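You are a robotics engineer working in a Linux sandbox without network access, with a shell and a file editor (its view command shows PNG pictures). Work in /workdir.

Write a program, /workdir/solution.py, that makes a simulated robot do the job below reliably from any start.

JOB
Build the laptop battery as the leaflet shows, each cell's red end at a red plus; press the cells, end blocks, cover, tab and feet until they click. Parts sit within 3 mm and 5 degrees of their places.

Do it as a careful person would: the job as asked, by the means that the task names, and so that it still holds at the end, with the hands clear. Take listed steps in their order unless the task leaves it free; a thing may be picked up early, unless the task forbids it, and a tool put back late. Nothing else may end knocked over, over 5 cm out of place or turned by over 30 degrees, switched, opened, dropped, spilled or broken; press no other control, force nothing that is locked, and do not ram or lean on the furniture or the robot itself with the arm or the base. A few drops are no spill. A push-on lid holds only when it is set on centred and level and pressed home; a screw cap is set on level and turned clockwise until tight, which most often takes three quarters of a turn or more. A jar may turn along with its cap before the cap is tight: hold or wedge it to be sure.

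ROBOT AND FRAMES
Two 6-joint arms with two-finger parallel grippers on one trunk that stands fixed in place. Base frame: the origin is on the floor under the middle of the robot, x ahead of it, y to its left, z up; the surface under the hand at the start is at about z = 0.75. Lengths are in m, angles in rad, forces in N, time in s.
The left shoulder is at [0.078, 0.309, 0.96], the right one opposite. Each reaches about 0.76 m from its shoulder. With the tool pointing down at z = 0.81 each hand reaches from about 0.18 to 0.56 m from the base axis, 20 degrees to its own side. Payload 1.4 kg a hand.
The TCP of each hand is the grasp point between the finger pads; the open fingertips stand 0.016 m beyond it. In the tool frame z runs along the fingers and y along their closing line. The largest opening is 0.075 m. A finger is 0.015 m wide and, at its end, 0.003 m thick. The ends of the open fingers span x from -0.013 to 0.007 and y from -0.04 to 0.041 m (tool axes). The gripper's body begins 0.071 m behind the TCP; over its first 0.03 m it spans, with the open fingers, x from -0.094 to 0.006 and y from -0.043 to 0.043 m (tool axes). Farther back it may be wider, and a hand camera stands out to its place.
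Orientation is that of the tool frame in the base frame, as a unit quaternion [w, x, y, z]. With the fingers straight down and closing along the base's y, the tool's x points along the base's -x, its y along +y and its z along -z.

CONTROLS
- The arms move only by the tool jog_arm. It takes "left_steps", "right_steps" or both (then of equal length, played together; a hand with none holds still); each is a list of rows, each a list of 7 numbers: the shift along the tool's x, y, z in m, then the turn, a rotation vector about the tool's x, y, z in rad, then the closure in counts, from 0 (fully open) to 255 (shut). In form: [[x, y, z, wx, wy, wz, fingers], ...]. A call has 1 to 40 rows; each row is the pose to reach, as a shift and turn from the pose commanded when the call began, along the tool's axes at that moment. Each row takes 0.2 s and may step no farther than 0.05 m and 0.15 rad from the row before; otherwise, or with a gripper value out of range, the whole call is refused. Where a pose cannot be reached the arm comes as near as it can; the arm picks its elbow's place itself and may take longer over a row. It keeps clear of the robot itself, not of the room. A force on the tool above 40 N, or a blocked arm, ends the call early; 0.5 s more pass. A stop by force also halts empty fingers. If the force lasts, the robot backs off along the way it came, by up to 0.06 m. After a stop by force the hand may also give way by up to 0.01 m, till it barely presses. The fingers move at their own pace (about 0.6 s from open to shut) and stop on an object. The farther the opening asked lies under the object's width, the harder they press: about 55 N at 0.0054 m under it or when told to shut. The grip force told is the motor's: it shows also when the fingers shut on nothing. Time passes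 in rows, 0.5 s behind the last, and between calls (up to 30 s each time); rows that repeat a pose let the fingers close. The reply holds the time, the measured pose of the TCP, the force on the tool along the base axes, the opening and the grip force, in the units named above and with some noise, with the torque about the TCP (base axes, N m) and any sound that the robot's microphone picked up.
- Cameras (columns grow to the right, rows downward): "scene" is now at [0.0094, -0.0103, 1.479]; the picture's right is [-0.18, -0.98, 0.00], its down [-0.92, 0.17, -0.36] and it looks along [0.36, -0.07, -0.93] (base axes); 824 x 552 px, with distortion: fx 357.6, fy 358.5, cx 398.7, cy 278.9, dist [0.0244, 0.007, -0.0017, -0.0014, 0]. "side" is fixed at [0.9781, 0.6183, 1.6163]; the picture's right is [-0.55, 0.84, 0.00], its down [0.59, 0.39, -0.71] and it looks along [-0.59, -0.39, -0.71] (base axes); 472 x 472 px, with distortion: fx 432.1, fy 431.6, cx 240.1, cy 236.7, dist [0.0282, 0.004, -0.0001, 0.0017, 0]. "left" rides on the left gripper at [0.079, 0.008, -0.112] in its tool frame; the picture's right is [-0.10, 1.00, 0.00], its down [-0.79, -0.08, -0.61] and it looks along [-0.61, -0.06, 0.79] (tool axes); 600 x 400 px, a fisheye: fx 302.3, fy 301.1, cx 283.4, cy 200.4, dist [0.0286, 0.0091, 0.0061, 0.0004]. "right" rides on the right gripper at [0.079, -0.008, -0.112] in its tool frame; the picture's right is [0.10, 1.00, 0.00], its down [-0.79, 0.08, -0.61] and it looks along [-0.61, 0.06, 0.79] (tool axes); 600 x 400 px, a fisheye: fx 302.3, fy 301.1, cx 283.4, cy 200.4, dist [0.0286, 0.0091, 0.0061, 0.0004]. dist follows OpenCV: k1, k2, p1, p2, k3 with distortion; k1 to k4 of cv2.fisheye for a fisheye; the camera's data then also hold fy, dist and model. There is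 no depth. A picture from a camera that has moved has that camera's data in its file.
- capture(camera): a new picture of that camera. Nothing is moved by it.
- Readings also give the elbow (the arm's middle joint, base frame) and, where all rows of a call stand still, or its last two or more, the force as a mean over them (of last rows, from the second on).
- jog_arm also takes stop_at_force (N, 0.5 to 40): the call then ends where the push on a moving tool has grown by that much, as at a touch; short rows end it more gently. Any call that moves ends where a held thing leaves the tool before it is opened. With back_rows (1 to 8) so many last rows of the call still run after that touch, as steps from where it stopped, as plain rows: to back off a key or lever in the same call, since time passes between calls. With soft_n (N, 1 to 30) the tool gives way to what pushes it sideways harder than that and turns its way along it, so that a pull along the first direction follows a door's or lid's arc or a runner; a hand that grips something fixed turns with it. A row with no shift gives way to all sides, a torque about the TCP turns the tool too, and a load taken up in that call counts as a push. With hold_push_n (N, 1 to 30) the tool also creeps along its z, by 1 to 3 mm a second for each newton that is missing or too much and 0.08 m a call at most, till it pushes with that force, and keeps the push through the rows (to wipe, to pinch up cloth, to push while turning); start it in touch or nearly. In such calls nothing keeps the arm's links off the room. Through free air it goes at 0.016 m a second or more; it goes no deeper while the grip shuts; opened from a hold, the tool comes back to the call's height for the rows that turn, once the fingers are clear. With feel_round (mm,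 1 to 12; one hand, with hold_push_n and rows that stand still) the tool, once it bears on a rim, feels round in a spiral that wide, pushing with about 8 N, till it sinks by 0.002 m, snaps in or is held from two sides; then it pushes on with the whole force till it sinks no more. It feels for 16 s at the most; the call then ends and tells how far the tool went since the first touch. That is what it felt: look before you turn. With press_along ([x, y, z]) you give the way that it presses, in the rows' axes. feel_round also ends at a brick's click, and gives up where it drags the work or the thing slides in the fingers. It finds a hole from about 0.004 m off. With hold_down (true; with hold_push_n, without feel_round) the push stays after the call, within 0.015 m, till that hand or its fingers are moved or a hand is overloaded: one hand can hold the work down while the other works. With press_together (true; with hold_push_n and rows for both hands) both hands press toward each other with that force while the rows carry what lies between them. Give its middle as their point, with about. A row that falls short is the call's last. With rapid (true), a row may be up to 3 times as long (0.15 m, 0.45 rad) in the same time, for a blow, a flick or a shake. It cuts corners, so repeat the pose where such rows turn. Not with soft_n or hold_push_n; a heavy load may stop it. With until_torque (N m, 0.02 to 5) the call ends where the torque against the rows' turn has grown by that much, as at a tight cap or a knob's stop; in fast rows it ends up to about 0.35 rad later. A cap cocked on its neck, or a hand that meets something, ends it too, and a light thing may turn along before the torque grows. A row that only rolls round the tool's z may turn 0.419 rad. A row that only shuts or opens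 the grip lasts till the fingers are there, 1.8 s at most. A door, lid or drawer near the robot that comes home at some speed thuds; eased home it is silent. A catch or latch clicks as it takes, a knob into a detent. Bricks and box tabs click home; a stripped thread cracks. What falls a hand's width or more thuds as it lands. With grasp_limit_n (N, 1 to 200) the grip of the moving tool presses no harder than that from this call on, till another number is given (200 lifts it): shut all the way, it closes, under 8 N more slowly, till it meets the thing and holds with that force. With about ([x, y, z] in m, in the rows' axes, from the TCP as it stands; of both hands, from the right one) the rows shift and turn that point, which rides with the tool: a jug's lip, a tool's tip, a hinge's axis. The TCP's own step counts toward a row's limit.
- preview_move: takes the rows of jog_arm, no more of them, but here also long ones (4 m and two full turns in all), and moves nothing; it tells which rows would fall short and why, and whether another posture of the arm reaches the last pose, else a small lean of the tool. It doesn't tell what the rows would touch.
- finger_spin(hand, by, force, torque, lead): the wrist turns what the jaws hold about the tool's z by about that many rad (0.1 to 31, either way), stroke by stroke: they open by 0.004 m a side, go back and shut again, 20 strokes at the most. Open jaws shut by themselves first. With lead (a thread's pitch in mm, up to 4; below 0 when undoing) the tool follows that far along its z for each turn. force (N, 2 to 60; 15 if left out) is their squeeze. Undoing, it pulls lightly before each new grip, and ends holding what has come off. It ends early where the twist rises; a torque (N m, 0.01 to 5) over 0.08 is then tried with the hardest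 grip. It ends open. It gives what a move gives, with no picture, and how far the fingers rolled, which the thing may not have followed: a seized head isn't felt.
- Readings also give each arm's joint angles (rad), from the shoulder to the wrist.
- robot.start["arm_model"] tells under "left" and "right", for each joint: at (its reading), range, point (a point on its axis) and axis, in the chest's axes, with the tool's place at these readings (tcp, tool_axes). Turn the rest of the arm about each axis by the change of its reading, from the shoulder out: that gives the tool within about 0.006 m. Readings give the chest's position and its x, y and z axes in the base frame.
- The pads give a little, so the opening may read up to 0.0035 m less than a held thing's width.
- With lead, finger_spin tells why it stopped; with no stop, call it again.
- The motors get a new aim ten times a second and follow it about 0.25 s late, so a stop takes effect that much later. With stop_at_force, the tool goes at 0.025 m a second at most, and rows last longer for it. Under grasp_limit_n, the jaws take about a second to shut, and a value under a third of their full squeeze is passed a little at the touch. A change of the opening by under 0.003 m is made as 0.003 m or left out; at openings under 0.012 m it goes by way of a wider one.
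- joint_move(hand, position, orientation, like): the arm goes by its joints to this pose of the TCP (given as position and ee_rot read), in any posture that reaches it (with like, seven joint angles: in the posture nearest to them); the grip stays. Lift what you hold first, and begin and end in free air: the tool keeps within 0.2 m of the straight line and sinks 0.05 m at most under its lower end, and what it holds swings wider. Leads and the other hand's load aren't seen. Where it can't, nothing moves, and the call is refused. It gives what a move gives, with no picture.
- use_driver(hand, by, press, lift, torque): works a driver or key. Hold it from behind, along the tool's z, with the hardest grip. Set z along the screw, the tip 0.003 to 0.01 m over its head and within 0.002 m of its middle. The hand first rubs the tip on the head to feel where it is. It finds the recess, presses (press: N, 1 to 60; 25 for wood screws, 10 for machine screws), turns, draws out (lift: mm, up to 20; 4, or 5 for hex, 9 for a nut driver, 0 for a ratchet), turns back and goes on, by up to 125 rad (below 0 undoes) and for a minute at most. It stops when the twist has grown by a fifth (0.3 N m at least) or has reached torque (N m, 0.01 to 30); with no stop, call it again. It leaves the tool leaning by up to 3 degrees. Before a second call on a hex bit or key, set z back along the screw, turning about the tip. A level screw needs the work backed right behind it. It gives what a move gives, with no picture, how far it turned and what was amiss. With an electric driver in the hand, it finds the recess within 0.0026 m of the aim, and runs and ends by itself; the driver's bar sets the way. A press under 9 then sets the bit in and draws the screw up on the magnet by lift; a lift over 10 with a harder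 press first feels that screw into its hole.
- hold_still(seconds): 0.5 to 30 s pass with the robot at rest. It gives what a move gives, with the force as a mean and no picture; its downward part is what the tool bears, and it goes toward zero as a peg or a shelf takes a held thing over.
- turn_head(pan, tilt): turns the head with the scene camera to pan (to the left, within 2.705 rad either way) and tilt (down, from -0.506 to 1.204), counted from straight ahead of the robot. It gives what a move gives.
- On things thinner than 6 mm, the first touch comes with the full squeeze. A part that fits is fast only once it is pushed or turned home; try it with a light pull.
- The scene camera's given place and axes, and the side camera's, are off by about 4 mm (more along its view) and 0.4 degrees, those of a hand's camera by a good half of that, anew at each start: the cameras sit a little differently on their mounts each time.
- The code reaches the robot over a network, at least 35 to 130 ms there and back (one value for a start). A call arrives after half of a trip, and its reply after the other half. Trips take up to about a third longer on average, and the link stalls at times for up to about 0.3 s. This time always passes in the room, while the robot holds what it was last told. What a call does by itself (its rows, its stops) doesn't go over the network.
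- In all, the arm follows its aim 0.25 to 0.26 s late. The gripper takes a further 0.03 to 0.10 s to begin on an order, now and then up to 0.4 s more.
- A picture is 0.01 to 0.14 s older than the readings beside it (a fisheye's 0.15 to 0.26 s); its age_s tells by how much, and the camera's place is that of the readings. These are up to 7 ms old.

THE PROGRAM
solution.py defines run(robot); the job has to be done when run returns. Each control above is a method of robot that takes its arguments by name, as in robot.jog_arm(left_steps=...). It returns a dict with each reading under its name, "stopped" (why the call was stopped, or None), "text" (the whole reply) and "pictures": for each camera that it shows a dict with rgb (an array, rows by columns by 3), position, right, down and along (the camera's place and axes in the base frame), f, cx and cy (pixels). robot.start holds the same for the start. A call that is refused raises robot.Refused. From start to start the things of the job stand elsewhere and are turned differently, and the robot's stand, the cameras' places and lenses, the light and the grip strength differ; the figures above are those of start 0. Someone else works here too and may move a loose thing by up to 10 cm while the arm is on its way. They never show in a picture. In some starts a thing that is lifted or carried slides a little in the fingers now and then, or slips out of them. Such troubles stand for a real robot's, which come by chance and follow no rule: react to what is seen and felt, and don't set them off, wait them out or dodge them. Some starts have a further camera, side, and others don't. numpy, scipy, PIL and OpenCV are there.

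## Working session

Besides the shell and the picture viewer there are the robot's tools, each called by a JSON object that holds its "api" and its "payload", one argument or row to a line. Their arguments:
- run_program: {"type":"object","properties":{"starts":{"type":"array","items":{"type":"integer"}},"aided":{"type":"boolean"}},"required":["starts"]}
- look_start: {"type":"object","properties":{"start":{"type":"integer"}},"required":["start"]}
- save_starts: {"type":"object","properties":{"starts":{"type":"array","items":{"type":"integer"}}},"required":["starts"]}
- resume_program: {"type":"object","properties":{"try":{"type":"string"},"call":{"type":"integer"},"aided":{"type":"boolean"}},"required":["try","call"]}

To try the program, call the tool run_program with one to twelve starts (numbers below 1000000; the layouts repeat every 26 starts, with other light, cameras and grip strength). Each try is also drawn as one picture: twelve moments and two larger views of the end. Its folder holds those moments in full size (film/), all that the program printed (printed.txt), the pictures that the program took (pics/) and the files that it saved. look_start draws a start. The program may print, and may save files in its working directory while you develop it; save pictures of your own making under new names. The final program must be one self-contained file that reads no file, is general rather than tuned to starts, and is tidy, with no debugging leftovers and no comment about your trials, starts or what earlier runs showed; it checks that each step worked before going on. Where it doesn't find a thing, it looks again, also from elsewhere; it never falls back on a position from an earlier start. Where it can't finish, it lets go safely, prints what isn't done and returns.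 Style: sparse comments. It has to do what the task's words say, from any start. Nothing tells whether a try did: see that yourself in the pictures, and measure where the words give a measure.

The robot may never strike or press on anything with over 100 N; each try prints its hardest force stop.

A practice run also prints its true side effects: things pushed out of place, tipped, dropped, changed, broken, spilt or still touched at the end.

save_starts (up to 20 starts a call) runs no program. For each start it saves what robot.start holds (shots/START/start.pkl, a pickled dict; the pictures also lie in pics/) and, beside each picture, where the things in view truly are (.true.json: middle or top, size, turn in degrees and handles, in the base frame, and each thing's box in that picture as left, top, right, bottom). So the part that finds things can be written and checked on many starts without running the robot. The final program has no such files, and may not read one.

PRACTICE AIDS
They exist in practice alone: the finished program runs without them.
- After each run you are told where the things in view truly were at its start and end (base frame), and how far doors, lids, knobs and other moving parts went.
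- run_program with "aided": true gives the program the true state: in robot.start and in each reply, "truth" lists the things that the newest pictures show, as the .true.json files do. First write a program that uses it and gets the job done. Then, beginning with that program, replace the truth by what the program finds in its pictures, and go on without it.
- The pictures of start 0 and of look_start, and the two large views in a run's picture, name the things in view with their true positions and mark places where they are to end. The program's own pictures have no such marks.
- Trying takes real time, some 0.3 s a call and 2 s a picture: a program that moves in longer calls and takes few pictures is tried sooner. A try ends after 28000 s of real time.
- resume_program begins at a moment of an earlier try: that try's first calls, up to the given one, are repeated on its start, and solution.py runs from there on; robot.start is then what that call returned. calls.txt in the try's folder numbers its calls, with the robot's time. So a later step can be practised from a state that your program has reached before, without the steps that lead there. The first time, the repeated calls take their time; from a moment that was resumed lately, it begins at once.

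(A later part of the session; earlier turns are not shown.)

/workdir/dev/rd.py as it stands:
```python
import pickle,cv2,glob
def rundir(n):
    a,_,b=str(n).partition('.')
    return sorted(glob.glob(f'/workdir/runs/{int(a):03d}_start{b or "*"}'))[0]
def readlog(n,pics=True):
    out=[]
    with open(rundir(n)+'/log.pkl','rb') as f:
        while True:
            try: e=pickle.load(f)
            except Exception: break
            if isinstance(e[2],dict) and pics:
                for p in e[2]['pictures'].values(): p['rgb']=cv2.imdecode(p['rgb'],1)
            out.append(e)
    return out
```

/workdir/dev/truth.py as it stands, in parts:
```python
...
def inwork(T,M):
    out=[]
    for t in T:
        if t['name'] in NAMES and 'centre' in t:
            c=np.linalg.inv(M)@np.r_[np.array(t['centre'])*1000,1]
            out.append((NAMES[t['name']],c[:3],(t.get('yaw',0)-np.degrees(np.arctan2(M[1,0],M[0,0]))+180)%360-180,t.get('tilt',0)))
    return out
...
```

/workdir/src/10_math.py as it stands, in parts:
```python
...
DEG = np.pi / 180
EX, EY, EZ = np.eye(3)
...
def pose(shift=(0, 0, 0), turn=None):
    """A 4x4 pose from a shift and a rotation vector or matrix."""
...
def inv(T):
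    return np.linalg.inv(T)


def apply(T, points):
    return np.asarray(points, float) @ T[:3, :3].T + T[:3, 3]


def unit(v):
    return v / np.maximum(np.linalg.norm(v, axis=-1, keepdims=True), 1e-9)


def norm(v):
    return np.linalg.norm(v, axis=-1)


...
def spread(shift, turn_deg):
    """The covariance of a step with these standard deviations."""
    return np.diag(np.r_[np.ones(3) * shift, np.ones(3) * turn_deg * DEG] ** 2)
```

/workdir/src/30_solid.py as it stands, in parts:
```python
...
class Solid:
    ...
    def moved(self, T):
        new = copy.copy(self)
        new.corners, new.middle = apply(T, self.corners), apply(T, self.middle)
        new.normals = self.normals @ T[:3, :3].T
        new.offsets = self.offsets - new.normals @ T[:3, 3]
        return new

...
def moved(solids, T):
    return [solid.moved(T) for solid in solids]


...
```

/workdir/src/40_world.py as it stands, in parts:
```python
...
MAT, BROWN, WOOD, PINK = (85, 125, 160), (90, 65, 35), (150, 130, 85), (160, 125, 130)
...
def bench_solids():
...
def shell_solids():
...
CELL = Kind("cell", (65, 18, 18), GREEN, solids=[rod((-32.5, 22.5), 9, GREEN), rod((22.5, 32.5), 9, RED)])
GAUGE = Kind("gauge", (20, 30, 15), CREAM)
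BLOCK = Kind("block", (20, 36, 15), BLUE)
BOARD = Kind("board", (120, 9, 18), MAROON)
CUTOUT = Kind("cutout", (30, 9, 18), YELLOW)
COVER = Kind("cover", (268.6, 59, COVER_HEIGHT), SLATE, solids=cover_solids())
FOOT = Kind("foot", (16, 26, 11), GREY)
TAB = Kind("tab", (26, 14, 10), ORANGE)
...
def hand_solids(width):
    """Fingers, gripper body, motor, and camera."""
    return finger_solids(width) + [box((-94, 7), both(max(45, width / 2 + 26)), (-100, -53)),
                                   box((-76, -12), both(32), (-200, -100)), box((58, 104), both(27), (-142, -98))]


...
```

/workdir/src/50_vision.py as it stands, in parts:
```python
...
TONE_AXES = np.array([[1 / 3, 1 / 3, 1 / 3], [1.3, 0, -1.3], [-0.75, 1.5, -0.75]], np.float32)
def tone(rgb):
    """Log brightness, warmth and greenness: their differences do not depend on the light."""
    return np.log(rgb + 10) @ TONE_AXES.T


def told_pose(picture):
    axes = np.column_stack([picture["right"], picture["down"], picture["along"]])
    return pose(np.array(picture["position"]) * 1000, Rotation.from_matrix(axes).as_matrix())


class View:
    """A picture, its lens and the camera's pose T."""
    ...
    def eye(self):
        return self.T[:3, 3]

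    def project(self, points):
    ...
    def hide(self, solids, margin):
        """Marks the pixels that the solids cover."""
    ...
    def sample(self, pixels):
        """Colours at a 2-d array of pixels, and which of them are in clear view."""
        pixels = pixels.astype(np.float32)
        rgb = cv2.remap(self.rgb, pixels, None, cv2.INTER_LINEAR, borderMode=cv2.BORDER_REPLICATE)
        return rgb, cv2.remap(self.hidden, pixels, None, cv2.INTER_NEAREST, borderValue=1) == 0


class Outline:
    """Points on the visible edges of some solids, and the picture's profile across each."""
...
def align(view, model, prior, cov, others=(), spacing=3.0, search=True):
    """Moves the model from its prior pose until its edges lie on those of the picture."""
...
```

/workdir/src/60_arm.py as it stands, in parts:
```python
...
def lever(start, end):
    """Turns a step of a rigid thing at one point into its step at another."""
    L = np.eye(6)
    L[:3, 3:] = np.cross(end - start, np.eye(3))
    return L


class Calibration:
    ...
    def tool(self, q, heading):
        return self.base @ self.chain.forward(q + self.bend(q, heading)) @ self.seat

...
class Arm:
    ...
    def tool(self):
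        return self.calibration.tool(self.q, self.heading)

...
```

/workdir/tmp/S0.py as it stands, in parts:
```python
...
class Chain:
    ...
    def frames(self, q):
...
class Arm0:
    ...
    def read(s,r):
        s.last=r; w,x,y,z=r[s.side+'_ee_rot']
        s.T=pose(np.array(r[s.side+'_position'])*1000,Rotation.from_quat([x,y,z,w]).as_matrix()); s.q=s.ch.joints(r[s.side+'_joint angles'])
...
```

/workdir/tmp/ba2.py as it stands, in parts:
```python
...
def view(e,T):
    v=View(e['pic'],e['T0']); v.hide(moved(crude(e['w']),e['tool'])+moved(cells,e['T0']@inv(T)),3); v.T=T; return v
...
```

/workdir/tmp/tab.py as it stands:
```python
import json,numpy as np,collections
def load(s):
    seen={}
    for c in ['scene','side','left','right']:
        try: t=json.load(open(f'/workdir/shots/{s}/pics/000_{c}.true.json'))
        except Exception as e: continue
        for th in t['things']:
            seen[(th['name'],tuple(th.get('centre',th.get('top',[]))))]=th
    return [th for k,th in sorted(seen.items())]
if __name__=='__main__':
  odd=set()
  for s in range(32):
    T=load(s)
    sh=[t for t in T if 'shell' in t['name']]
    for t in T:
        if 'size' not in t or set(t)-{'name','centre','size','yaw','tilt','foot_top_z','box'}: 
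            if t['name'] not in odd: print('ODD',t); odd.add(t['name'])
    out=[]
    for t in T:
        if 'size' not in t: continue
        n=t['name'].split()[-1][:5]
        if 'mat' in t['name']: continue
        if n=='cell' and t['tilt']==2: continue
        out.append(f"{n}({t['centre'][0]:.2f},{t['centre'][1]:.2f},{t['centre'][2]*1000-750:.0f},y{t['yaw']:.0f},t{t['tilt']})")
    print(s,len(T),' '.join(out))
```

```bash
cd /workdir; cat src/10_math.py src/20_kin.py src/30_solid.py
```

```text
"""Builds the laptop battery of the leaflet with two arms.

Lengths are in mm. The work frame has its origin on the mat under the middle of the
shell: x runs along the shell toward the blue block, y away from the robot, z up.
"""
import copy
import itertools

import cv2
import numpy as np
from scipy import ndimage
from scipy.spatial import ConvexHull
from scipy.spatial.transform import Rotation

DEG = np.pi / 180
EX, EY, EZ = np.eye(3)


# ---------------------------------------------------------------- poses

def pose(shift=(0, 0, 0), turn=None):
    """A 4x4 pose from a shift and a rotation vector or matrix."""
    T = np.eye(4)
    T[:3, 3] = shift
    if turn is not None:
        T[:3, :3] = turn if np.ndim(turn) == 2 else cv2.Rodrigues(np.array(turn, float))[0]
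    return T


def turned(axis, angle):
    return pose(turn=np.asarray(axis) * angle)


def raised(T, height):
    return pose((0, 0, height)) @ T


def inv(T):
    return np.linalg.inv(T)


def apply(T, points):
    return np.asarray(points, float) @ T[:3, :3].T + T[:3, 3]


def unit(v):
    return v / np.maximum(np.linalg.norm(v, axis=-1, keepdims=True), 1e-9)


def norm(v):
    return np.linalg.norm(v, axis=-1)


def nudged(T, step):
    """T shifted and turned about its own origin, both along the outer axes."""
    return pose(T[:3, 3] + step[:3], pose(turn=step[3:])[:3, :3] @ T[:3, :3])


def offset(A, B):
    """The step for which nudged(B, step) is A."""
    return np.r_[A[:3, 3] - B[:3, 3], Rotation.from_matrix(A[:3, :3] @ B[:3, :3].T).as_rotvec()]


def spread(shift, turn_deg):
    """The covariance of a step with these standard deviations."""
    return np.diag(np.r_[np.ones(3) * shift, np.ones(3) * turn_deg * DEG] ** 2)


# ---------------------------------------------------------------- kinematics

UPPER_ARM, FOREARM, FOREARM_BEND, WRIST_LINK = 264.0, np.hypot(60, 245), np.arctan2(60, 245), 74.0
WRIST_TO_TCP = np.array([44.0, 0, 166.2])
JOINT_LOW = np.array([-2.5, -1.535, 0.30, -1.535, -1.535, -2.059])
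JOINT_HIGH = np.array([2.5, 2.059, 3.054, 1.535, 1.535, 2.059])


class Chain:
    """One arm's kinematics in the base frame; the left arm's joints are mirrored onto the right's."""

    def __init__(self, side):
        self.sign = 1 if side == "right" else -1
        self.root = np.array([60.0, -300.0 * self.sign, 960.0])

    def joints(self, reading):
        a, s = reading, self.sign
        return np.array([s * a[0], a[1], a[3], a[4], s * (a[5] - np.pi / 2), s * a[6]])

    def frames(self, q):
        links = (self.root, (20, 0, 0), (0, 0, UPPER_ARM), (-60, 0, 245), (0, 0, WRIST_LINK), (0, 0, 0))
        T, points, axes = np.eye(4), [], []
        for link, axis, angle in zip(links, (EZ, EY, EY, EY, EX, EZ), q):
            T = T @ pose(link, axis * angle)
            points.append(T[:3, 3])
            axes.append(T[:3, :3] @ axis)
        return T @ pose(WRIST_TO_TCP), np.array(points), np.array(axes)

    def forward(self, q):
        return self.frames(q)[0]

    def jacobian(self, q):
        T, points, axes = self.frames(q)
        return np.vstack([np.cross(axes, T[:3, 3] - points).T, axes.T])

    def inverse(self, T):
        """Joint angles for one pose or a stack of them; NaN where the arm is too short."""
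        R = T[..., :3, :3]
        wrist = T[..., :3, 3] - R @ WRIST_TO_TCP - self.root
        q1 = np.arctan2(wrist[..., 1], wrist[..., 0])
        c, s = np.cos(q1)[..., None], np.sin(q1)[..., None]
        ahead, aside = c * R[..., 0, :] + s * R[..., 1, :], c * R[..., 1, :] - s * R[..., 0, :]
        pitch = np.arctan2(ahead[..., 2], R[..., 2, 2]) % (2 * np.pi)
        out = np.hypot(wrist[..., 0], wrist[..., 1]) - 20 - WRIST_LINK * np.sin(pitch)
        up = wrist[..., 2] - WRIST_LINK * np.cos(pitch)
        cosine = (out ** 2 + up ** 2 - UPPER_ARM ** 2 - FOREARM ** 2) / (2 * UPPER_ARM * FOREARM)
        bend = np.arccos(np.where(np.abs(cosine) <= 1, cosine, np.nan))
        q2 = np.arctan2(out, up) - np.arctan2(FOREARM * np.sin(bend), UPPER_ARM + FOREARM * np.cos(bend))
        q3 = bend + FOREARM_BEND
        q5 = -np.arcsin(np.clip(aside[..., 2], -1, 1))
        return np.stack([q1, q2, q3, pitch - q2 - q3, q5, np.arctan2(aside[..., 0], aside[..., 1])], -1)


# ---------------------------------------------------------------- solids

class Solid:
    """A coloured convex body, used both to predict pictures and to keep clear of things."""

    def __init__(self, corners, colour):
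        self.corners, self.colour = np.array(corners, float), colour
        hull = ConvexHull(self.corners)
        _, first, face = np.unique(hull.equations.round(4) + 0.0, axis=0, return_index=True, return_inverse=True)
        self.normals, self.offsets = hull.equations[first, :3], hull.equations[first, 3]
        self.edges = np.array([[*np.delete(simplex, k), face[i], face[j]]
                               for i, simplex in enumerate(hull.simplices)
                               for k, j in enumerate(hull.neighbors[i]) if face[i] < face[j]])
        self.sharp = np.sum(self.normals[self.edges[:, 2]] * self.normals[self.edges[:, 3]], 1) < 0.5
        self.middle = self.corners.mean(0)
        self.radius = norm(self.corners - self.middle).max()

    def moved(self, T):
        new = copy.copy(self)
        new.corners, new.middle = apply(T, self.corners), apply(T, self.middle)
        new.normals = self.normals @ T[:3, :3].T
        new.offsets = self.offsets - new.normals @ T[:3, 3]
        return new

    def distance(self, points):
        return (self.normals @ points.T + self.offsets[:, None]).max(0)

    def edges_from(self, eye):
        front = (self.normals @ eye + self.offsets > 0)[self.edges[:, 2:]]
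        return self.corners[self.edges[(front[:, 0] != front[:, 1]) | (front[:, 0] & self.sharp), :2]]


def box(x, y, z, colour=None):
    return Solid(list(itertools.product(x, y, z)), colour)


def both(half, middle=0.0):
    return middle - half, middle + half


def rounded_box(x, y, z, cut, colour):
    ring = [*itertools.product(both(x), both(y - cut)), *itertools.product(both(x - cut), both(y))]
    return Solid([(*p, h) for p in ring for h in z], colour)


def rod(x, radius, colour):
    angles = np.arange(24) * np.pi / 12
    return Solid([(end, radius * np.cos(a), radius * np.sin(a)) for end in x for a in angles], colour)


def moved(solids, T):
    return [solid.moved(T) for solid in solids]


def cast(solids, eye, rays):
    """Depth, shaded colour (NaN where unknown) and index of the first solid on each ray."""
    depth, colour, index = np.full(len(rays), np.inf), np.full((len(rays), 3), np.nan), np.full(len(rays), -1)
    for i, solid in enumerate(solids):
        toward = solid.middle - eye
        near = np.flatnonzero(toward @ toward - (rays @ toward) ** 2 < solid.radius ** 2)
        if not len(near):
            continue
        slope = solid.normals @ rays[near].T + 1e-12
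        reach = -(solid.normals @ eye + solid.offsets)[:, None] / slope
        entries = np.where(slope < 0, reach, -np.inf)
        enter = entries.max(0)
        hit = (enter > 0) & (enter < np.where(slope > 0, reach, np.inf).min(0)) & (enter < depth[near])
        depth[near[hit]], index[near[hit]] = enter[hit], i
        shade = 0.6 + 0.4 * np.maximum(solid.normals[entries[:, hit].argmax(0), 2], 0)
        colour[near[hit]] = np.nan if solid.colour is None else shade[:, None] * solid.colour
    return depth, colour, index


def clearance(points, solids, enough=30.0):
    """The least distance of the points from the solids, negative inside, at most `enough`."""
    low, high = points.min(0), points.max(0)
    for solid in solids:
        if np.all(solid.corners.min(0) < high + max(enough, 0)) and np.all(solid.corners.max(0) > low - max(enough, 0)):
            enough = min(enough, solid.distance(points).min())
    return enough
```

```bash
cd /workdir && python3 dev/truth.py
```

```text
0 [459. -39.] -104 cover(22,-144,8,y1) block(314,-47,7,y-103) foot(243,-106,5,y16) foot(-23,60,5,y83) tab(324,-144,3,y127,T38) board(193,10,9,y-49) gauge(365,-46,-3,y9) cutout(287,84,-6,y-168,T90)
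1 [479.   4.] -88 block(311,-57,7,y102) cell(-181,-130,9,y174) cell(-183,42,11,y-122) foot(-64,-164,-5,y-115) foot(187,-47,5,y-90) tab(367,-21,-5,y-100) board(292,33,9,y80) gauge(33,-164,-3,y-100) cutout(237,-135,9,y-165)
2 [433.  62.] -89 block(241,75,4,y-129,T24) cell(-184,-61,9,y6) foot(178,-130,5,y84) foot(271,-61,5,y-50) tab(-8,-167,-3,y-155,T90) board(349,22,6,y157,T7) gauge(345,-94,0,y152,T90) cutout(253,-9,9,y-124)
3 [479.  35.] -82 cover(12,-126,8,y-172) block(372,-144,-3,y-100) cell(-194,42,9,y-159) foot(184,-138,5,y-5) foot(78,71,2,y-179,T35) tab(181,-98,5,y5) board(234,-36,9,y-4) gauge(348,-65,-3,y-102) cutout(259,-155,-1,y20)
4 ?
5 [447. -54.] -90 block(328,-146,5,y-107,T25) foot(147,-158,-5,y-92) foot(359,55,-5,y156) tab(208,-111,5,y-1) board(235,31,9,y2) gauge(340,-42,-3,y10) cutout(-16,-163,-6,y134,T90)
6 [571.  -8.] -85 block(224,-122,7,y80) cell(-170,-127,10,y109) cell(-342,66,6,y-116) foot(275,-137,5,y2) foot(233,-3,5,y-12) tab(346,-150,-5,y166) board(254,57,9,y21) gauge(332,-108,3,y-85,T24) cutout(176,-74,9,y-40)
7 [420. -73.] -95 block(342,-98,-3,y117) cell(-266,52,9,y176) foot(286,-129,5,y-170) foot(78,81,-5,y107) tab(212,-127,5,y29) board(351,30,-1,y105) gauge(133,-157,-3,y82) cutout(25,76,5,y-62,T27)
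8 [521.  39.] -94 block(308,-137,7,y-96) cell(-273,-136,9,y-161) cell(-284,74,-1,y178) foot(231,-154,2,y164,T26) foot(226,-27,5,y-157) tab(17,-175,-5,y-174) board(256,53,9,y-20) gauge(378,-8,-3,y131) cutout(351,-128,-1,y-115)
9 [546. -84.] -90 block(234,-50,7,y78) cell(-236,37,9,y94) foot(93,71,2,y-9,T32) foot(275,78,-5,y93) tab(279,-153,2,y-135,T33) board(137,-169,-1,y6) gauge(381,-47,-3,y2) cutout(335,-70,-6,y-102,T90)
10 [472.   5.] -87 block(352,-26,-3,y-21) cell(-294,47,10,y-43) foot(167,9,5,y15) foot(149,83,-5,y-170) tab(-12,-168,-5,y-168) board(352,-133,-1,y57) gauge(256,2,7,y-138) cutout(50,-167,-1,y-158)
11 ?
12 ?
13 [ 523. -215.] -104 cover(82,-120,8,y167) block(376,-9,-3,y-134) cell(-279,-75,9,y13) cell(-358,50,-1,y-111) foot(372,-130,-5,y87) foot(47,60,5,y107) tab(287,-105,5,y-86) board(336,-0,-1,y91) gauge(302,45,7,y98) cutout(291,-166,-1,y73)
14 [458.   0.] -91 block(344,-75,0,y21,T90) cell(-256,-139,9,y151) cell(-278,-67,11,y135) foot(179,-59,5,y-43) foot(201,-9,5,y-115) tab(380,-153,-5,y19) board(255,-157,-1,y175) gauge(134,80,0,y89,T90) cutout(94,-158,-1,y32)
15 [527. 111.] -77 block(285,-99,7,y6) foot(102,-169,-5,y-6) foot(312,-144,5,y-180) tab(237,-137,5,y-1) board(253,0,9,y177) gauge(359,-55,-3,y-114) cutout(69,75,-6,y4,T90)
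16 [414. -56.] -102 block(124,62,7,y-115) cell(-265,-138,9,y87) cell(-274,-75,9,y16) cell(-194,-15,9,y-163) cell(-197,51,9,y-152) foot(353,-85,-5,y-5) foot(180,85,-2,y-128,T90) tab(370,-147,-5,y25) board(207,-36,9,y157) gauge(205,-97,7,y-9) cutout(210,77,5,y-127,T26)
17 [474.  14.] -87 block(227,-117,7,y115) cell(-279,45,9,y-165) foot(361,-72,-5,y-4) foot(360,-22,-5,y140) tab(350,-140,-5,y63) board(261,-2,9,y102) gauge(175,78,2,y100,T31) cutout(55,55,9,y-55)
18 ?
19 ?
20 [462.   4.] -83 block(277,68,6,y-145,T28) cell(-292,-131,9,y35) cell(-272,-73,9,y-176) cell(-315,38,9,y64) foot(54,-166,-5,y156) foot(76,61,5,y62) tab(200,-127,5,y43) board(369,9,-1,y-68) gauge(185,-83,7,y-74) cutout(302,-170,-1,y-46)
21 [ 551. -127.] -93 block(345,-158,-3,y154) cell(-308,-135,9,y174) cell(-194,37,9,y-158) cell(-309,43,9,y50) foot(205,-138,5,y-91) foot(355,-18,-5,y-64) tab(243,-146,3,y115,T42) board(264,39,9,y132) gauge(49,-160,2,y4,T21) cutout(157,-154,5,y-89,T27)
22 [ 542. -113.] -99 block(371,1,-3,y16) cell(-261,-65,9,y-12) foot(372,-148,-5,y-67) foot(371,-77,-5,y170) tab(176,-155,1,y-46,T26) board(-21,71,0,y-1,T35) gauge(316,76,3,y-175,T25) cutout(237,-125,9,y82)
23 ?
24 [459. -42.] -89 block(272,-49,7,y164) cell(-268,53,9,y-16) foot(-8,77,1,y-3,T26) foot(366,133,-5,y-144) tab(218,-124,5,y-126) board(172,51,9,y-1) gauge(128,-157,3,y50,T21) cutout(364,-102,-1,y-52)
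25 [416. -68.] -102 block(183,-34,7,y72) foot(311,-129,5,y89) foot(-15,-168,-5,y136) tab(59,-161,-3,y-20,T90) board(100,83,-1,y-178) gauge(206,60,7,y-35) cutout(167,-144,9,y12)
```

View /workdir/shots/0/pics/000_scene.png

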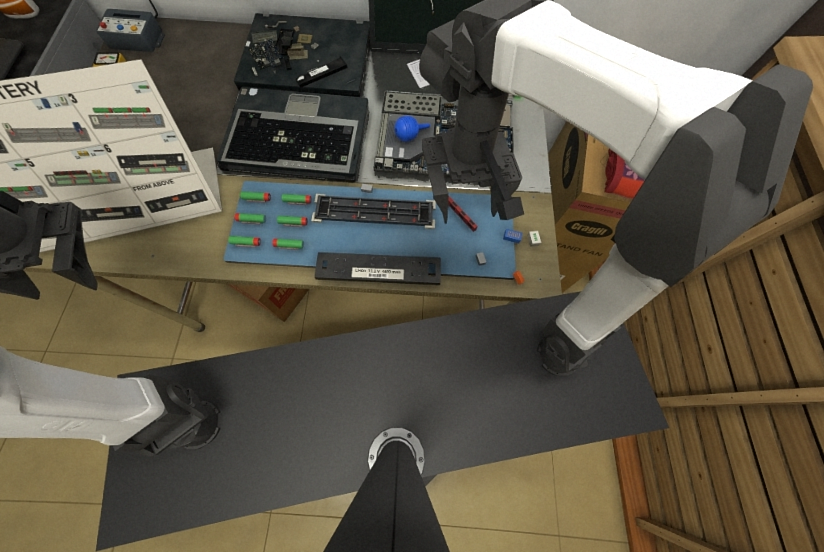

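```bash
cd /workdir && cat > dev/common.py <<'EOF'
import sys,glob,pickle,time; sys.path+=['/workdir/dev','/workdir/tmp']
for _f in sorted(glob.glob('/workdir/src/*.py')): exec(compile(open(_f).read(),_f,'exec'))
from truth import load,inwork,workframe
from rd import readlog,rundir
np.set_printoptions(suppress=True,precision=2,linewidth=200)
KINDS_BY={k.name:k for k in (CELL,GAUGE,BLOCK,BOARD,CUTOUT,COVER,FOOT,TAB)}
FR={s:(M0,M,vT) for s,M0,M,vT in pickle.load(open('/workdir/tmp/frames.pkl','rb'))}
def start(s): return pickle.load(open(f'/workdir/shots/{s}/start.pkl','rb'))
def fmt(T): return np.r_[T[:3,3],Rotation.from_matrix(T[:3,:3]).as_euler('xyz',degrees=True)]
def draw(view,solids,others=(),k=2,col=(0,255,255),im=None):
    if im is None: im=cv2.resize((255*(np.clip(view.rgb[:,:,::-1],0,255)/255)**.75).astype(np.uint8),None,fx=k,fy=k,interpolation=cv2.INTER_CUBIC)
    o=Outline(view,list(solids),list(others),np.zeros(3),np.zeros((6,6)),1.0)
    for p in o.pixels:
        x,y=np.round((p+.5)*k-.5).astype(int); im[y,x]=col
    return im
EOF
cat > tmp/col2.py <<'EOF'
exec(open('/workdir/dev/common.py').read())
import collections
# register the hand pictures of the starts too
out={}
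for s in range(32):
    st=start(s); M0,M,vT=FR[s]
    for cam in ('left','right'):
        v=View(st['pictures'][cam],inv(M0)@told_pose(st['pictures'][cam]))
        w,x,y,z=st[cam+'_ee_rot']; tool=inv(M0)@pose(np.array(st[cam+'_position'])*1000,Rotation.from_quat([x,y,z,w]).as_matrix())
        v.hide(moved(hand_solids(75)[:5],tool),4)
        H=lever(tool[:3,3]+(0,0,160),np.zeros(3)); B=bench_solids()
        f=align(v,B[1:]+shell_solids(),np.eye(4),H@spread(8,2.2)@H.T,B[:1])
        f=align(v,B[1:]+shell_solids(),f.T,H@spread(3,.7)@H.T,B[:1])
        print(s,cam,round(f.score,2),f.count,end=' | ')
        out[s,cam]=(inv(f.T)@v.T,inv(f.T)@tool,f.score,f.count)
    print()
pickle.dump(out,open('tmp/handviews.pkl','wb'))
EOF
OMP_NUM_THREADS=1 python3 tmp/col2.py
```

```text
0 left 0.48 651 | 0 right 0.43 983 | 
1 left 0.55 1175 | 1 right 0.53 1026 | 
2 left 0.51 1321 | 2 right 0.49 1292 | 
3 left 0.52 1257 | 3 right 0.49 1102 | 
4 left 0.51 445 | 4 right 0.0 0 | 
5 left 0.52 1298 | 5 right 0.54 988 | 
6 left 0.54 548 | 6 right 0.45 661 | 
7 left 0.49 1353 | 7 right 0.53 1140 | 
8 left 0.53 1093 | 8 right 0.2 18 | 
9 left 0.49 596 | 9 right 0.53 888 | 
10 left 0.51 1291 | 10 right 0.54 642 | 
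11 left 0.49 418 | 11 right 0.45 208 | 
12 left 0.46 919 | 12 right 0.54 776 | 
13 left 0.52 542 | 13 right 0.55 756 | 
14 left 0.56 1311 | 14 right 0.55 1109 | 
15 left 0.52 1247 | 15 right 0.68 409 | 
16 left 0.59 1363 | 16 right 0.66 1282 | 
17 left 0.54 1293 | 17 right 0.51 1055 | 
18 left 0.55 515 | 18 right 0.49 421 | 
19 left 0.63 436 | 19 right 0.39 278 | 
20 left 0.53 1248 | 20 right 0.51 1201 | 
21 left 0.5 630 | 21 right 0.42 94 | 
22 left 0.37 400 | 22 right 0.62 930 | 
23 left 0.62 472 | 23 right 0.41 502 | 
24 left 0.4 838 | 24 right 0.51 801 | 
25 left 0.48 1350 | 25 right 0.54 1170 | 
26 left 0.46 644 | 26 right 0.38 987 | 
27 left 0.51 1283 | 27 right 0.64 813 | 
28 left 0.54 1251 | 28 right 0.56 1135 | 
29 left 0.47 1185 | 29 right 0.46 1124 | 
30 left 0.45 914 | 30 right 0.39 332 | 
31 left 0.43 866 | 31 right 0.5 1303 | 
```

```bash
cd /workdir && cat >> dev/common.py <<'EOF'
HV=pickle.load(open('/workdir/tmp/handviews.pkl','rb'))
def views(s):
    st=start(s); M0,M,vT=FR[s]; out={}
    out['scene']=View(st['pictures']['scene'],vT)
    hide=[]
    for cam in ('left','right'):
        T,tool,sc,n=HV[s,cam]
        hide+=moved(hand_solids(75),tool)
        if n>300:
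            v=View(st['pictures'][cam],T); v.hide(moved(hand_solids(75)[:5],tool),6); out[cam]=v
    out['scene'].hide(hide,4)
    return out
def trueparts(s):
    return [(KINDS_BY[n],pose(c,EZ*y*DEG),t) for n,c,y,t in inwork(load(s),FR[s][0]) if n!='shell']
EOF
cat > tmp/col3.py <<'EOF'
exec(open('/workdir/dev/common.py').read())
rows=[]
for s in (0,2,16,24,13,22,9,27):
    V=views(s); row=[]
    for cam in ('scene','right'):
        X,Y=np.meshgrid(np.arange(-430,430),np.arange(190,-200,-1))
        if cam in V:
            v=V[cam]; rgb,seen=v.sample(v.project(np.stack([X,Y,X*0],-1))); row.append(rgb[...,::-1]*(0.5+0.5*seen[...,None]))
        else: row.append(np.zeros((390,860,3)))
    rows.append(np.hstack(row))
cv2.imwrite('tmp/o1.png',np.vstack(rows[:4])); cv2.imwrite('tmp/o2.png',np.vstack(rows[4:]))
EOF
OMP_NUM_THREADS=1 python3 tmp/col3.py
```

```text
[ WARN:0@0.978] global loadsave.cpp:1063 imwrite_ Unsupported depth image for selected encoder is fallbacked to CV_8U.
```

View /workdir/tmp/o1.png

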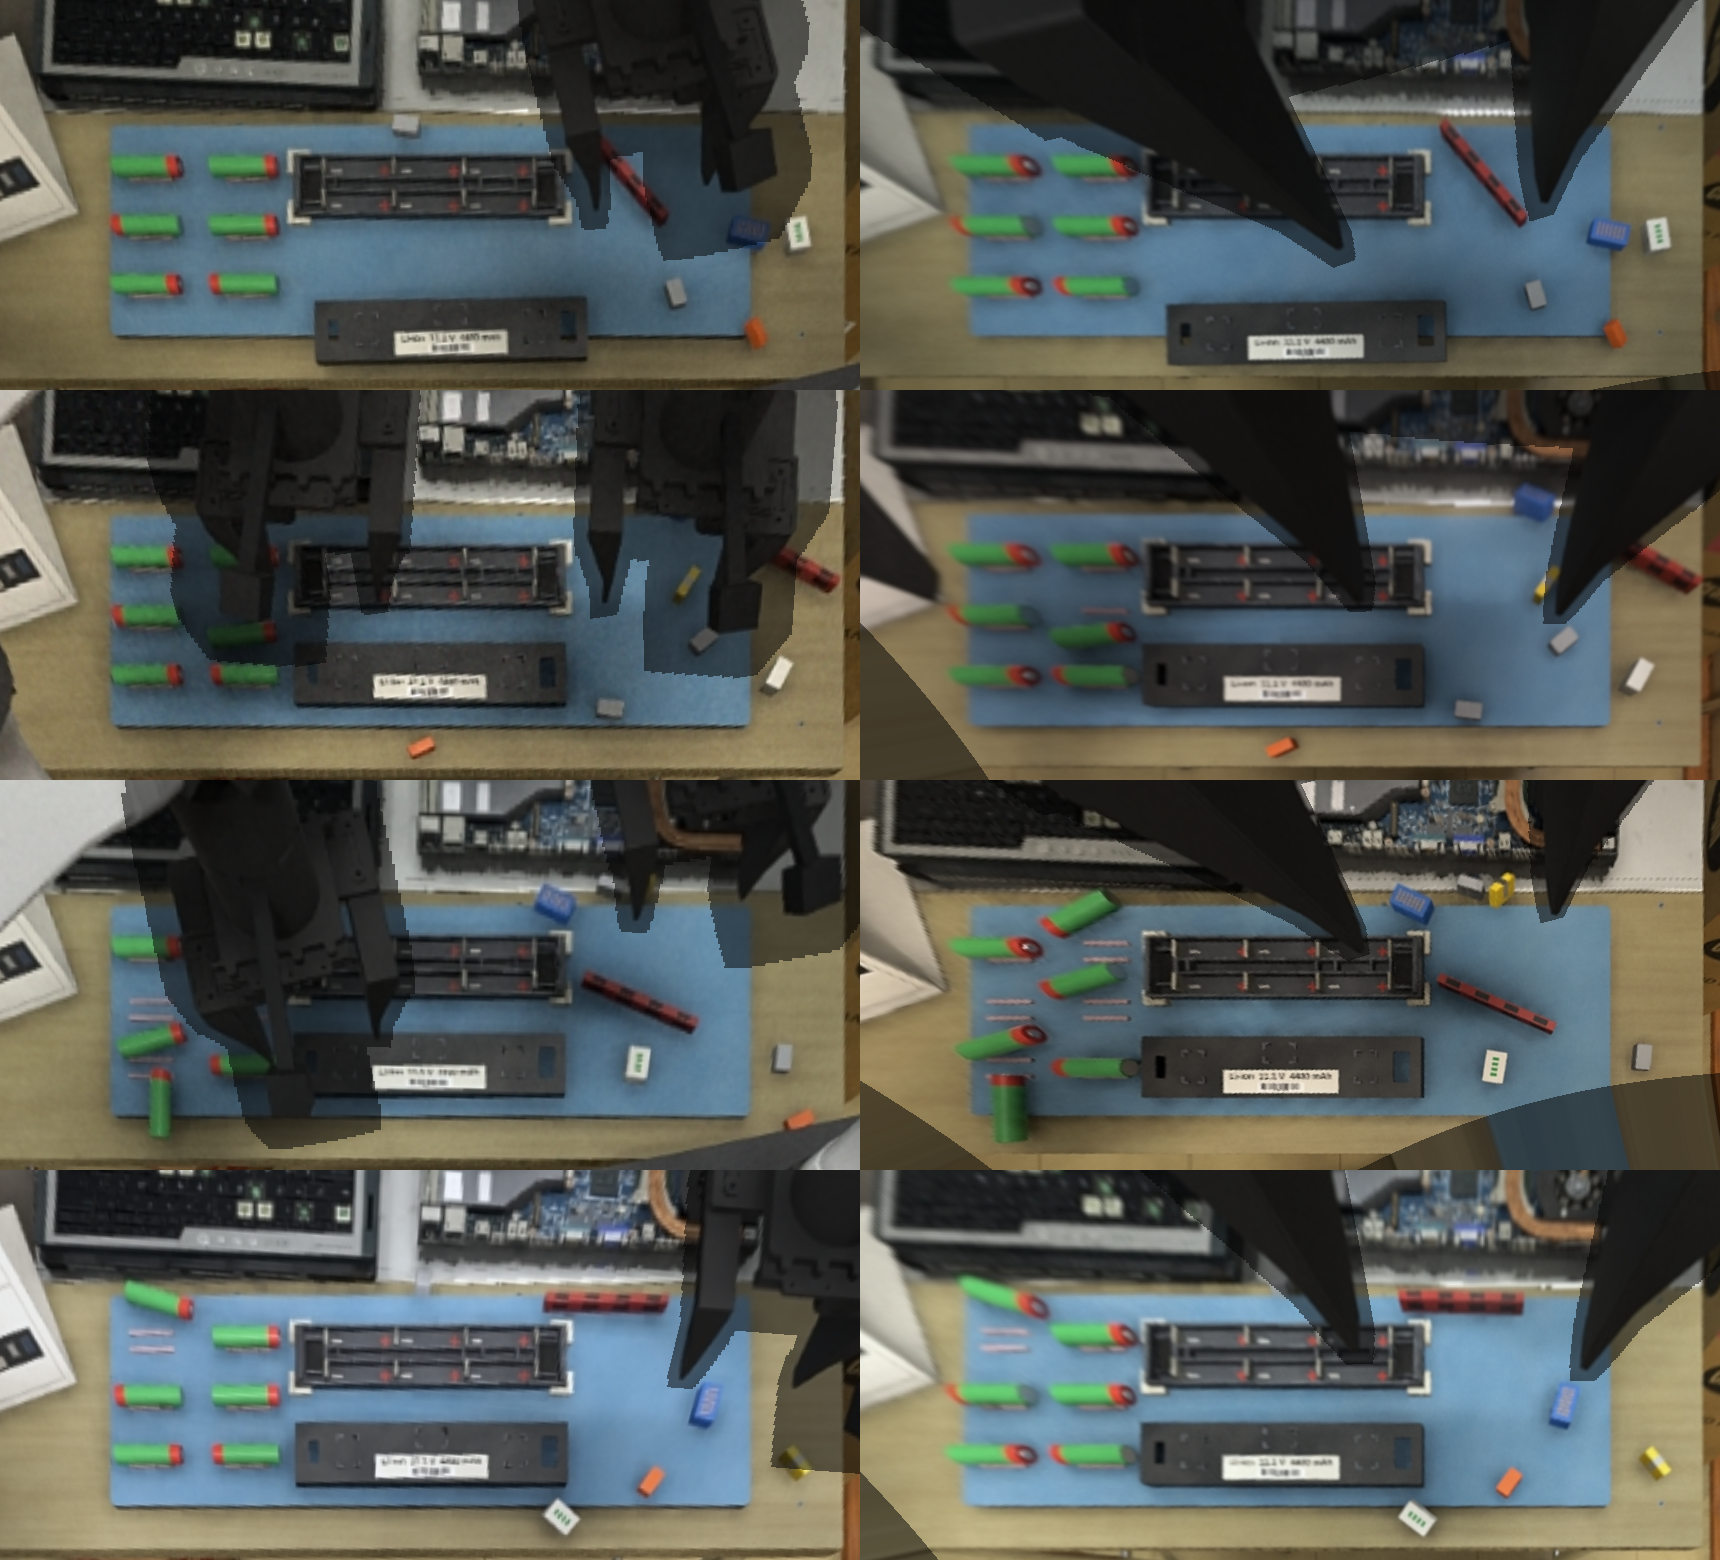

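```bash
cd /workdir && cat > tmp/col4.py <<'EOF'
exec(open('/workdir/dev/common.py').read())
import collections
D=collections.defaultdict(list)
def patch(v,x,y,z,T=np.eye(4)):
    X,Y=np.meshgrid(np.linspace(*x,40),np.linspace(*y,12)); rgb,seen=v.sample(v.project(apply(T,np.stack([X,Y,X*0+z],-1))))
    return rgb[seen] if seen.mean()>.5 else None
for s in range(32):
    for cam,v in views(s).items():
        m=patch(v,(-310,310),(-140,60),0)
        if m is None: continue
        t=tone(m); m=m[t[:,1]<-0.35]; mat=np.median(m,0); D['rawmat'].append(mat/100)
        v.rgb=v.rgb*(np.array(MAT)/mat).astype(np.float32)
        def add(n,p):
            if p is not None: D[n].append(tone(np.median(p,0)))
        add('wood',patch(v,(-300,400),(-180,-160),-10)); add('woodR',patch(v,(340,400),(-150,60),-10)); add('woodL',patch(v,(-350,-335),(-150,60),-10)); add('paper',patch(v,(-35,-20),(100,150),-10)); add('paperR',patch(v,(360,400),(105,150),-10))
        add('matL',patch(v,(-310,-150),(-75,-62),0)); add('matR',patch(v,(160,310),(-140,50),0)); add('matM',patch(v,(-100,100),(-55,-45),0))
        for k,T,tilt in trueparts(s):
            if tilt>3: continue
            a,b,c=k.size/2
            if k is CELL: add('green',patch(v,(-20,10),(-2,2),3,T)); add('red',patch(v,(26,29),(-2,2),7,T))
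            elif k is COVER: add('cover',patch(v,(-100,100),(0,20),c,T)); add('label',patch(v,(-50,-35),(-22,-18),c,T))
            else:
                add(k.name,patch(v,(a*.5,a*.75),(-b*.4,b*.4),c,T))
                for ax in (0,1):
                    for sg in (1,-1):
                        n=T[:3,ax]*sg
                        if unit(v.eye-T[:3,3])@n>.45:
                            F=T@pose(np.eye(3)[ax]*sg*k.size/2,(EY if ax==0 else EX)*np.pi/2); add(k.name+'_side',patch(v,(-2,2) if ax==0 else (a*.5,a*.75),(-2,2),0,F))
print('mat',tone(np.array(MAT,float)))
for n,a in sorted(D.items()):
    a=np.array(a); print(f'{n:12s}',len(a),'med',np.median(a,0),'p5',np.percentile(a,5,0),'p95',np.percentile(a,95,0),'rgb',(np.exp(np.median(a,0)@np.linalg.inv(TONE_AXES.T))-10).round())
EOF
OMP_NUM_THREADS=1 python3 tmp/col4.py
```

```text
mat [ 4.86 -0.76  0.09]
block        45 med [ 4.86 -0.88 -0.08] p5 [ 4.74 -1.1  -0.12] p95 [ 4.99 -0.64 -0.04] rgb [ 84. 115. 175.]
block_side   39 med [ 4.15 -1.53  0.  ] p5 [ 3.92 -1.71 -0.07] p95 [ 4.39 -0.68  0.07] rgb [ 25.  54. 104.]
board        45 med [ 4.46  0.58 -0.37] p5 [ 4.15  0.16 -0.48] p95 [ 4.58  0.77 -0.25] rgb [108.  63.  65.]
board_side   44 med [ 3.71  0.53 -0.37] p5 [ 3.24  0.   -0.55] p95 [ 4.09  1.16 -0.11] rgb [44. 25. 26.]
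cover        81 med [ 4.24 -0.18  0.02] p5 [ 4.14 -0.24  0.  ] p95 [ 4.38 -0.16  0.03] rgb [54. 60. 64.]
cutout       44 med [5.11 1.06 0.55] p5 [4.72 0.37 0.32] p95 [5.25 1.41 0.72] rgb [210. 201.  87.]
cutout_side  36 med [4.31 1.15 0.59] p5 [4.01 0.11 0.2 ] p95 [4.67 1.74 0.84] rgb [92. 87. 32.]
foot         94 med [ 5.09 -0.22  0.02] p5 [ 4.87 -0.32  0.  ] p95 [ 5.25 -0.12  0.04] rgb [139. 154. 166.]
foot_side    62 med [ 4.4  -0.24  0.04] p5 [ 4.06 -0.56  0.01] p95 [4.72 0.04 0.12] rgb [63. 73. 78.]
gauge        41 med [ 5.4  -0.13  0.05] p5 [ 5.09 -0.24  0.03] p95 [ 5.55 -0.09  0.11] rgb [197. 216. 220.]
gauge_side   28 med [ 4.66 -0.1   0.06] p5 [ 4.3  -0.41  0.03] p95 [4.86 0.03 0.09] rgb [91. 99. 98.]
green        302 med [ 4.76 -0.28  0.85] p5 [ 4.45 -0.35  0.62] p95 [ 4.93 -0.21  0.94] rgb [ 76. 160.  97.]
label        83 med [ 5.42 -0.13  0.04] p5 [ 5.27 -0.26  0.01] p95 [ 5.56 -0.08  0.06] rgb [203. 220. 226.]
matL         68 med [ 4.82 -0.73  0.1 ] p5 [ 4.55 -0.77  0.08] p95 [ 4.92 -0.62  0.22] rgb [ 81. 119. 150.]
matM         80 med [ 4.87 -0.78  0.09] p5 [ 4.65 -0.8   0.07] p95 [ 4.99 -0.74  0.11] rgb [ 84. 125. 162.]
matR         61 med [ 4.92 -0.76  0.09] p5 [ 4.79 -0.81  0.07] p95 [ 5.02 -0.74  0.11] rgb [ 90. 132. 170.]
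paper        44 med [ 5.16 -0.2   0.04] p5 [ 3.98 -0.25  0.02] p95 [ 5.34 -0.15  0.05] rgb [150. 167. 176.]
paperR       37 med [ 5.12 -0.15  0.03] p5 [ 4.26 -0.23 -0.  ] p95 [5.37 0.01 0.05] rgb [147. 160. 166.]
rawmat       84 med [0.98 1.28 1.54] p5 [0.71 0.99 1.15] p95 [1.19 1.6  1.85] rgb [-7. -5. -9.]
red          307 med [ 4.59  1.1  -0.53] p5 [ 4.32  0.61 -0.63] p95 [4.8  1.41 0.08] rgb [159.  68.  62.]
tab          47 med [ 4.83  1.11 -0.08] p5 [ 4.69  0.84 -0.13] p95 [ 4.99  1.34 -0.01] rgb [186. 111.  74.]
tab_side     35 med [4.14 1.23 0.03] p5 [ 3.79  0.57 -0.23] p95 [4.35 1.7  0.15] rgb [90. 54. 29.]
wood         80 med [4.87 0.27 0.17] p5 [4.7  0.2  0.14] p95 [5.02 0.32 0.18] rgb [130. 131. 103.]
woodL        67 med [4.82 0.25 0.18] p5 [4.59 0.12 0.16] p95 [4.94 0.33 0.24] rgb [121. 124.  98.]
woodR        51 med [4.9  0.29 0.17] p5 [4.71 0.21 0.14] p95 [5.   0.33 0.18] rgb [134. 134. 106.]
```

```bash
cd /workdir && cat > tmp/col5.py <<'EOF'
exec(open('/workdir/dev/common.py').read())
ims=[]
for s in range(32):
    V=views(s)
    for k,T,t in trueparts(s):
        if k is FOOT and T[1,3]>65:
            for cam,v in V.items():
                p=v.project(T[:3,3])
                if not(0<p[0]<v.rgb.shape[1] and 0<p[1]<v.rgb.shape[0]) or v.hidden[int(p[1]),int(p[0])]: continue
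                r=45*v.focal[0]/norm(v.eye-T[:3,3])
                X,Y=np.meshgrid(np.linspace(-r,r,240),np.linspace(-r,r,240))
                sg=1 if cam=='scene' else -1
                im=cv2.remap(v.rgb,(np.stack([X,Y],-1)*sg+p).astype(np.float32),None,cv2.INTER_CUBIC)[...,::-1].clip(0,255).astype(np.uint8).copy()
                cv2.putText(im,f'{s} {cam} T{t}',(2,14),0,.5,(0,0,255)); ims.append(im)
while len(ims)%6: ims.append(ims[0]*0)
cv2.imwrite('tmp/o1.png',np.vstack([np.hstack(ims[i:i+6]) for i in range(0,len(ims),6)]))
EOF
OMP_NUM_THREADS=1 python3 tmp/col5.py
```

```text
(no output)
```

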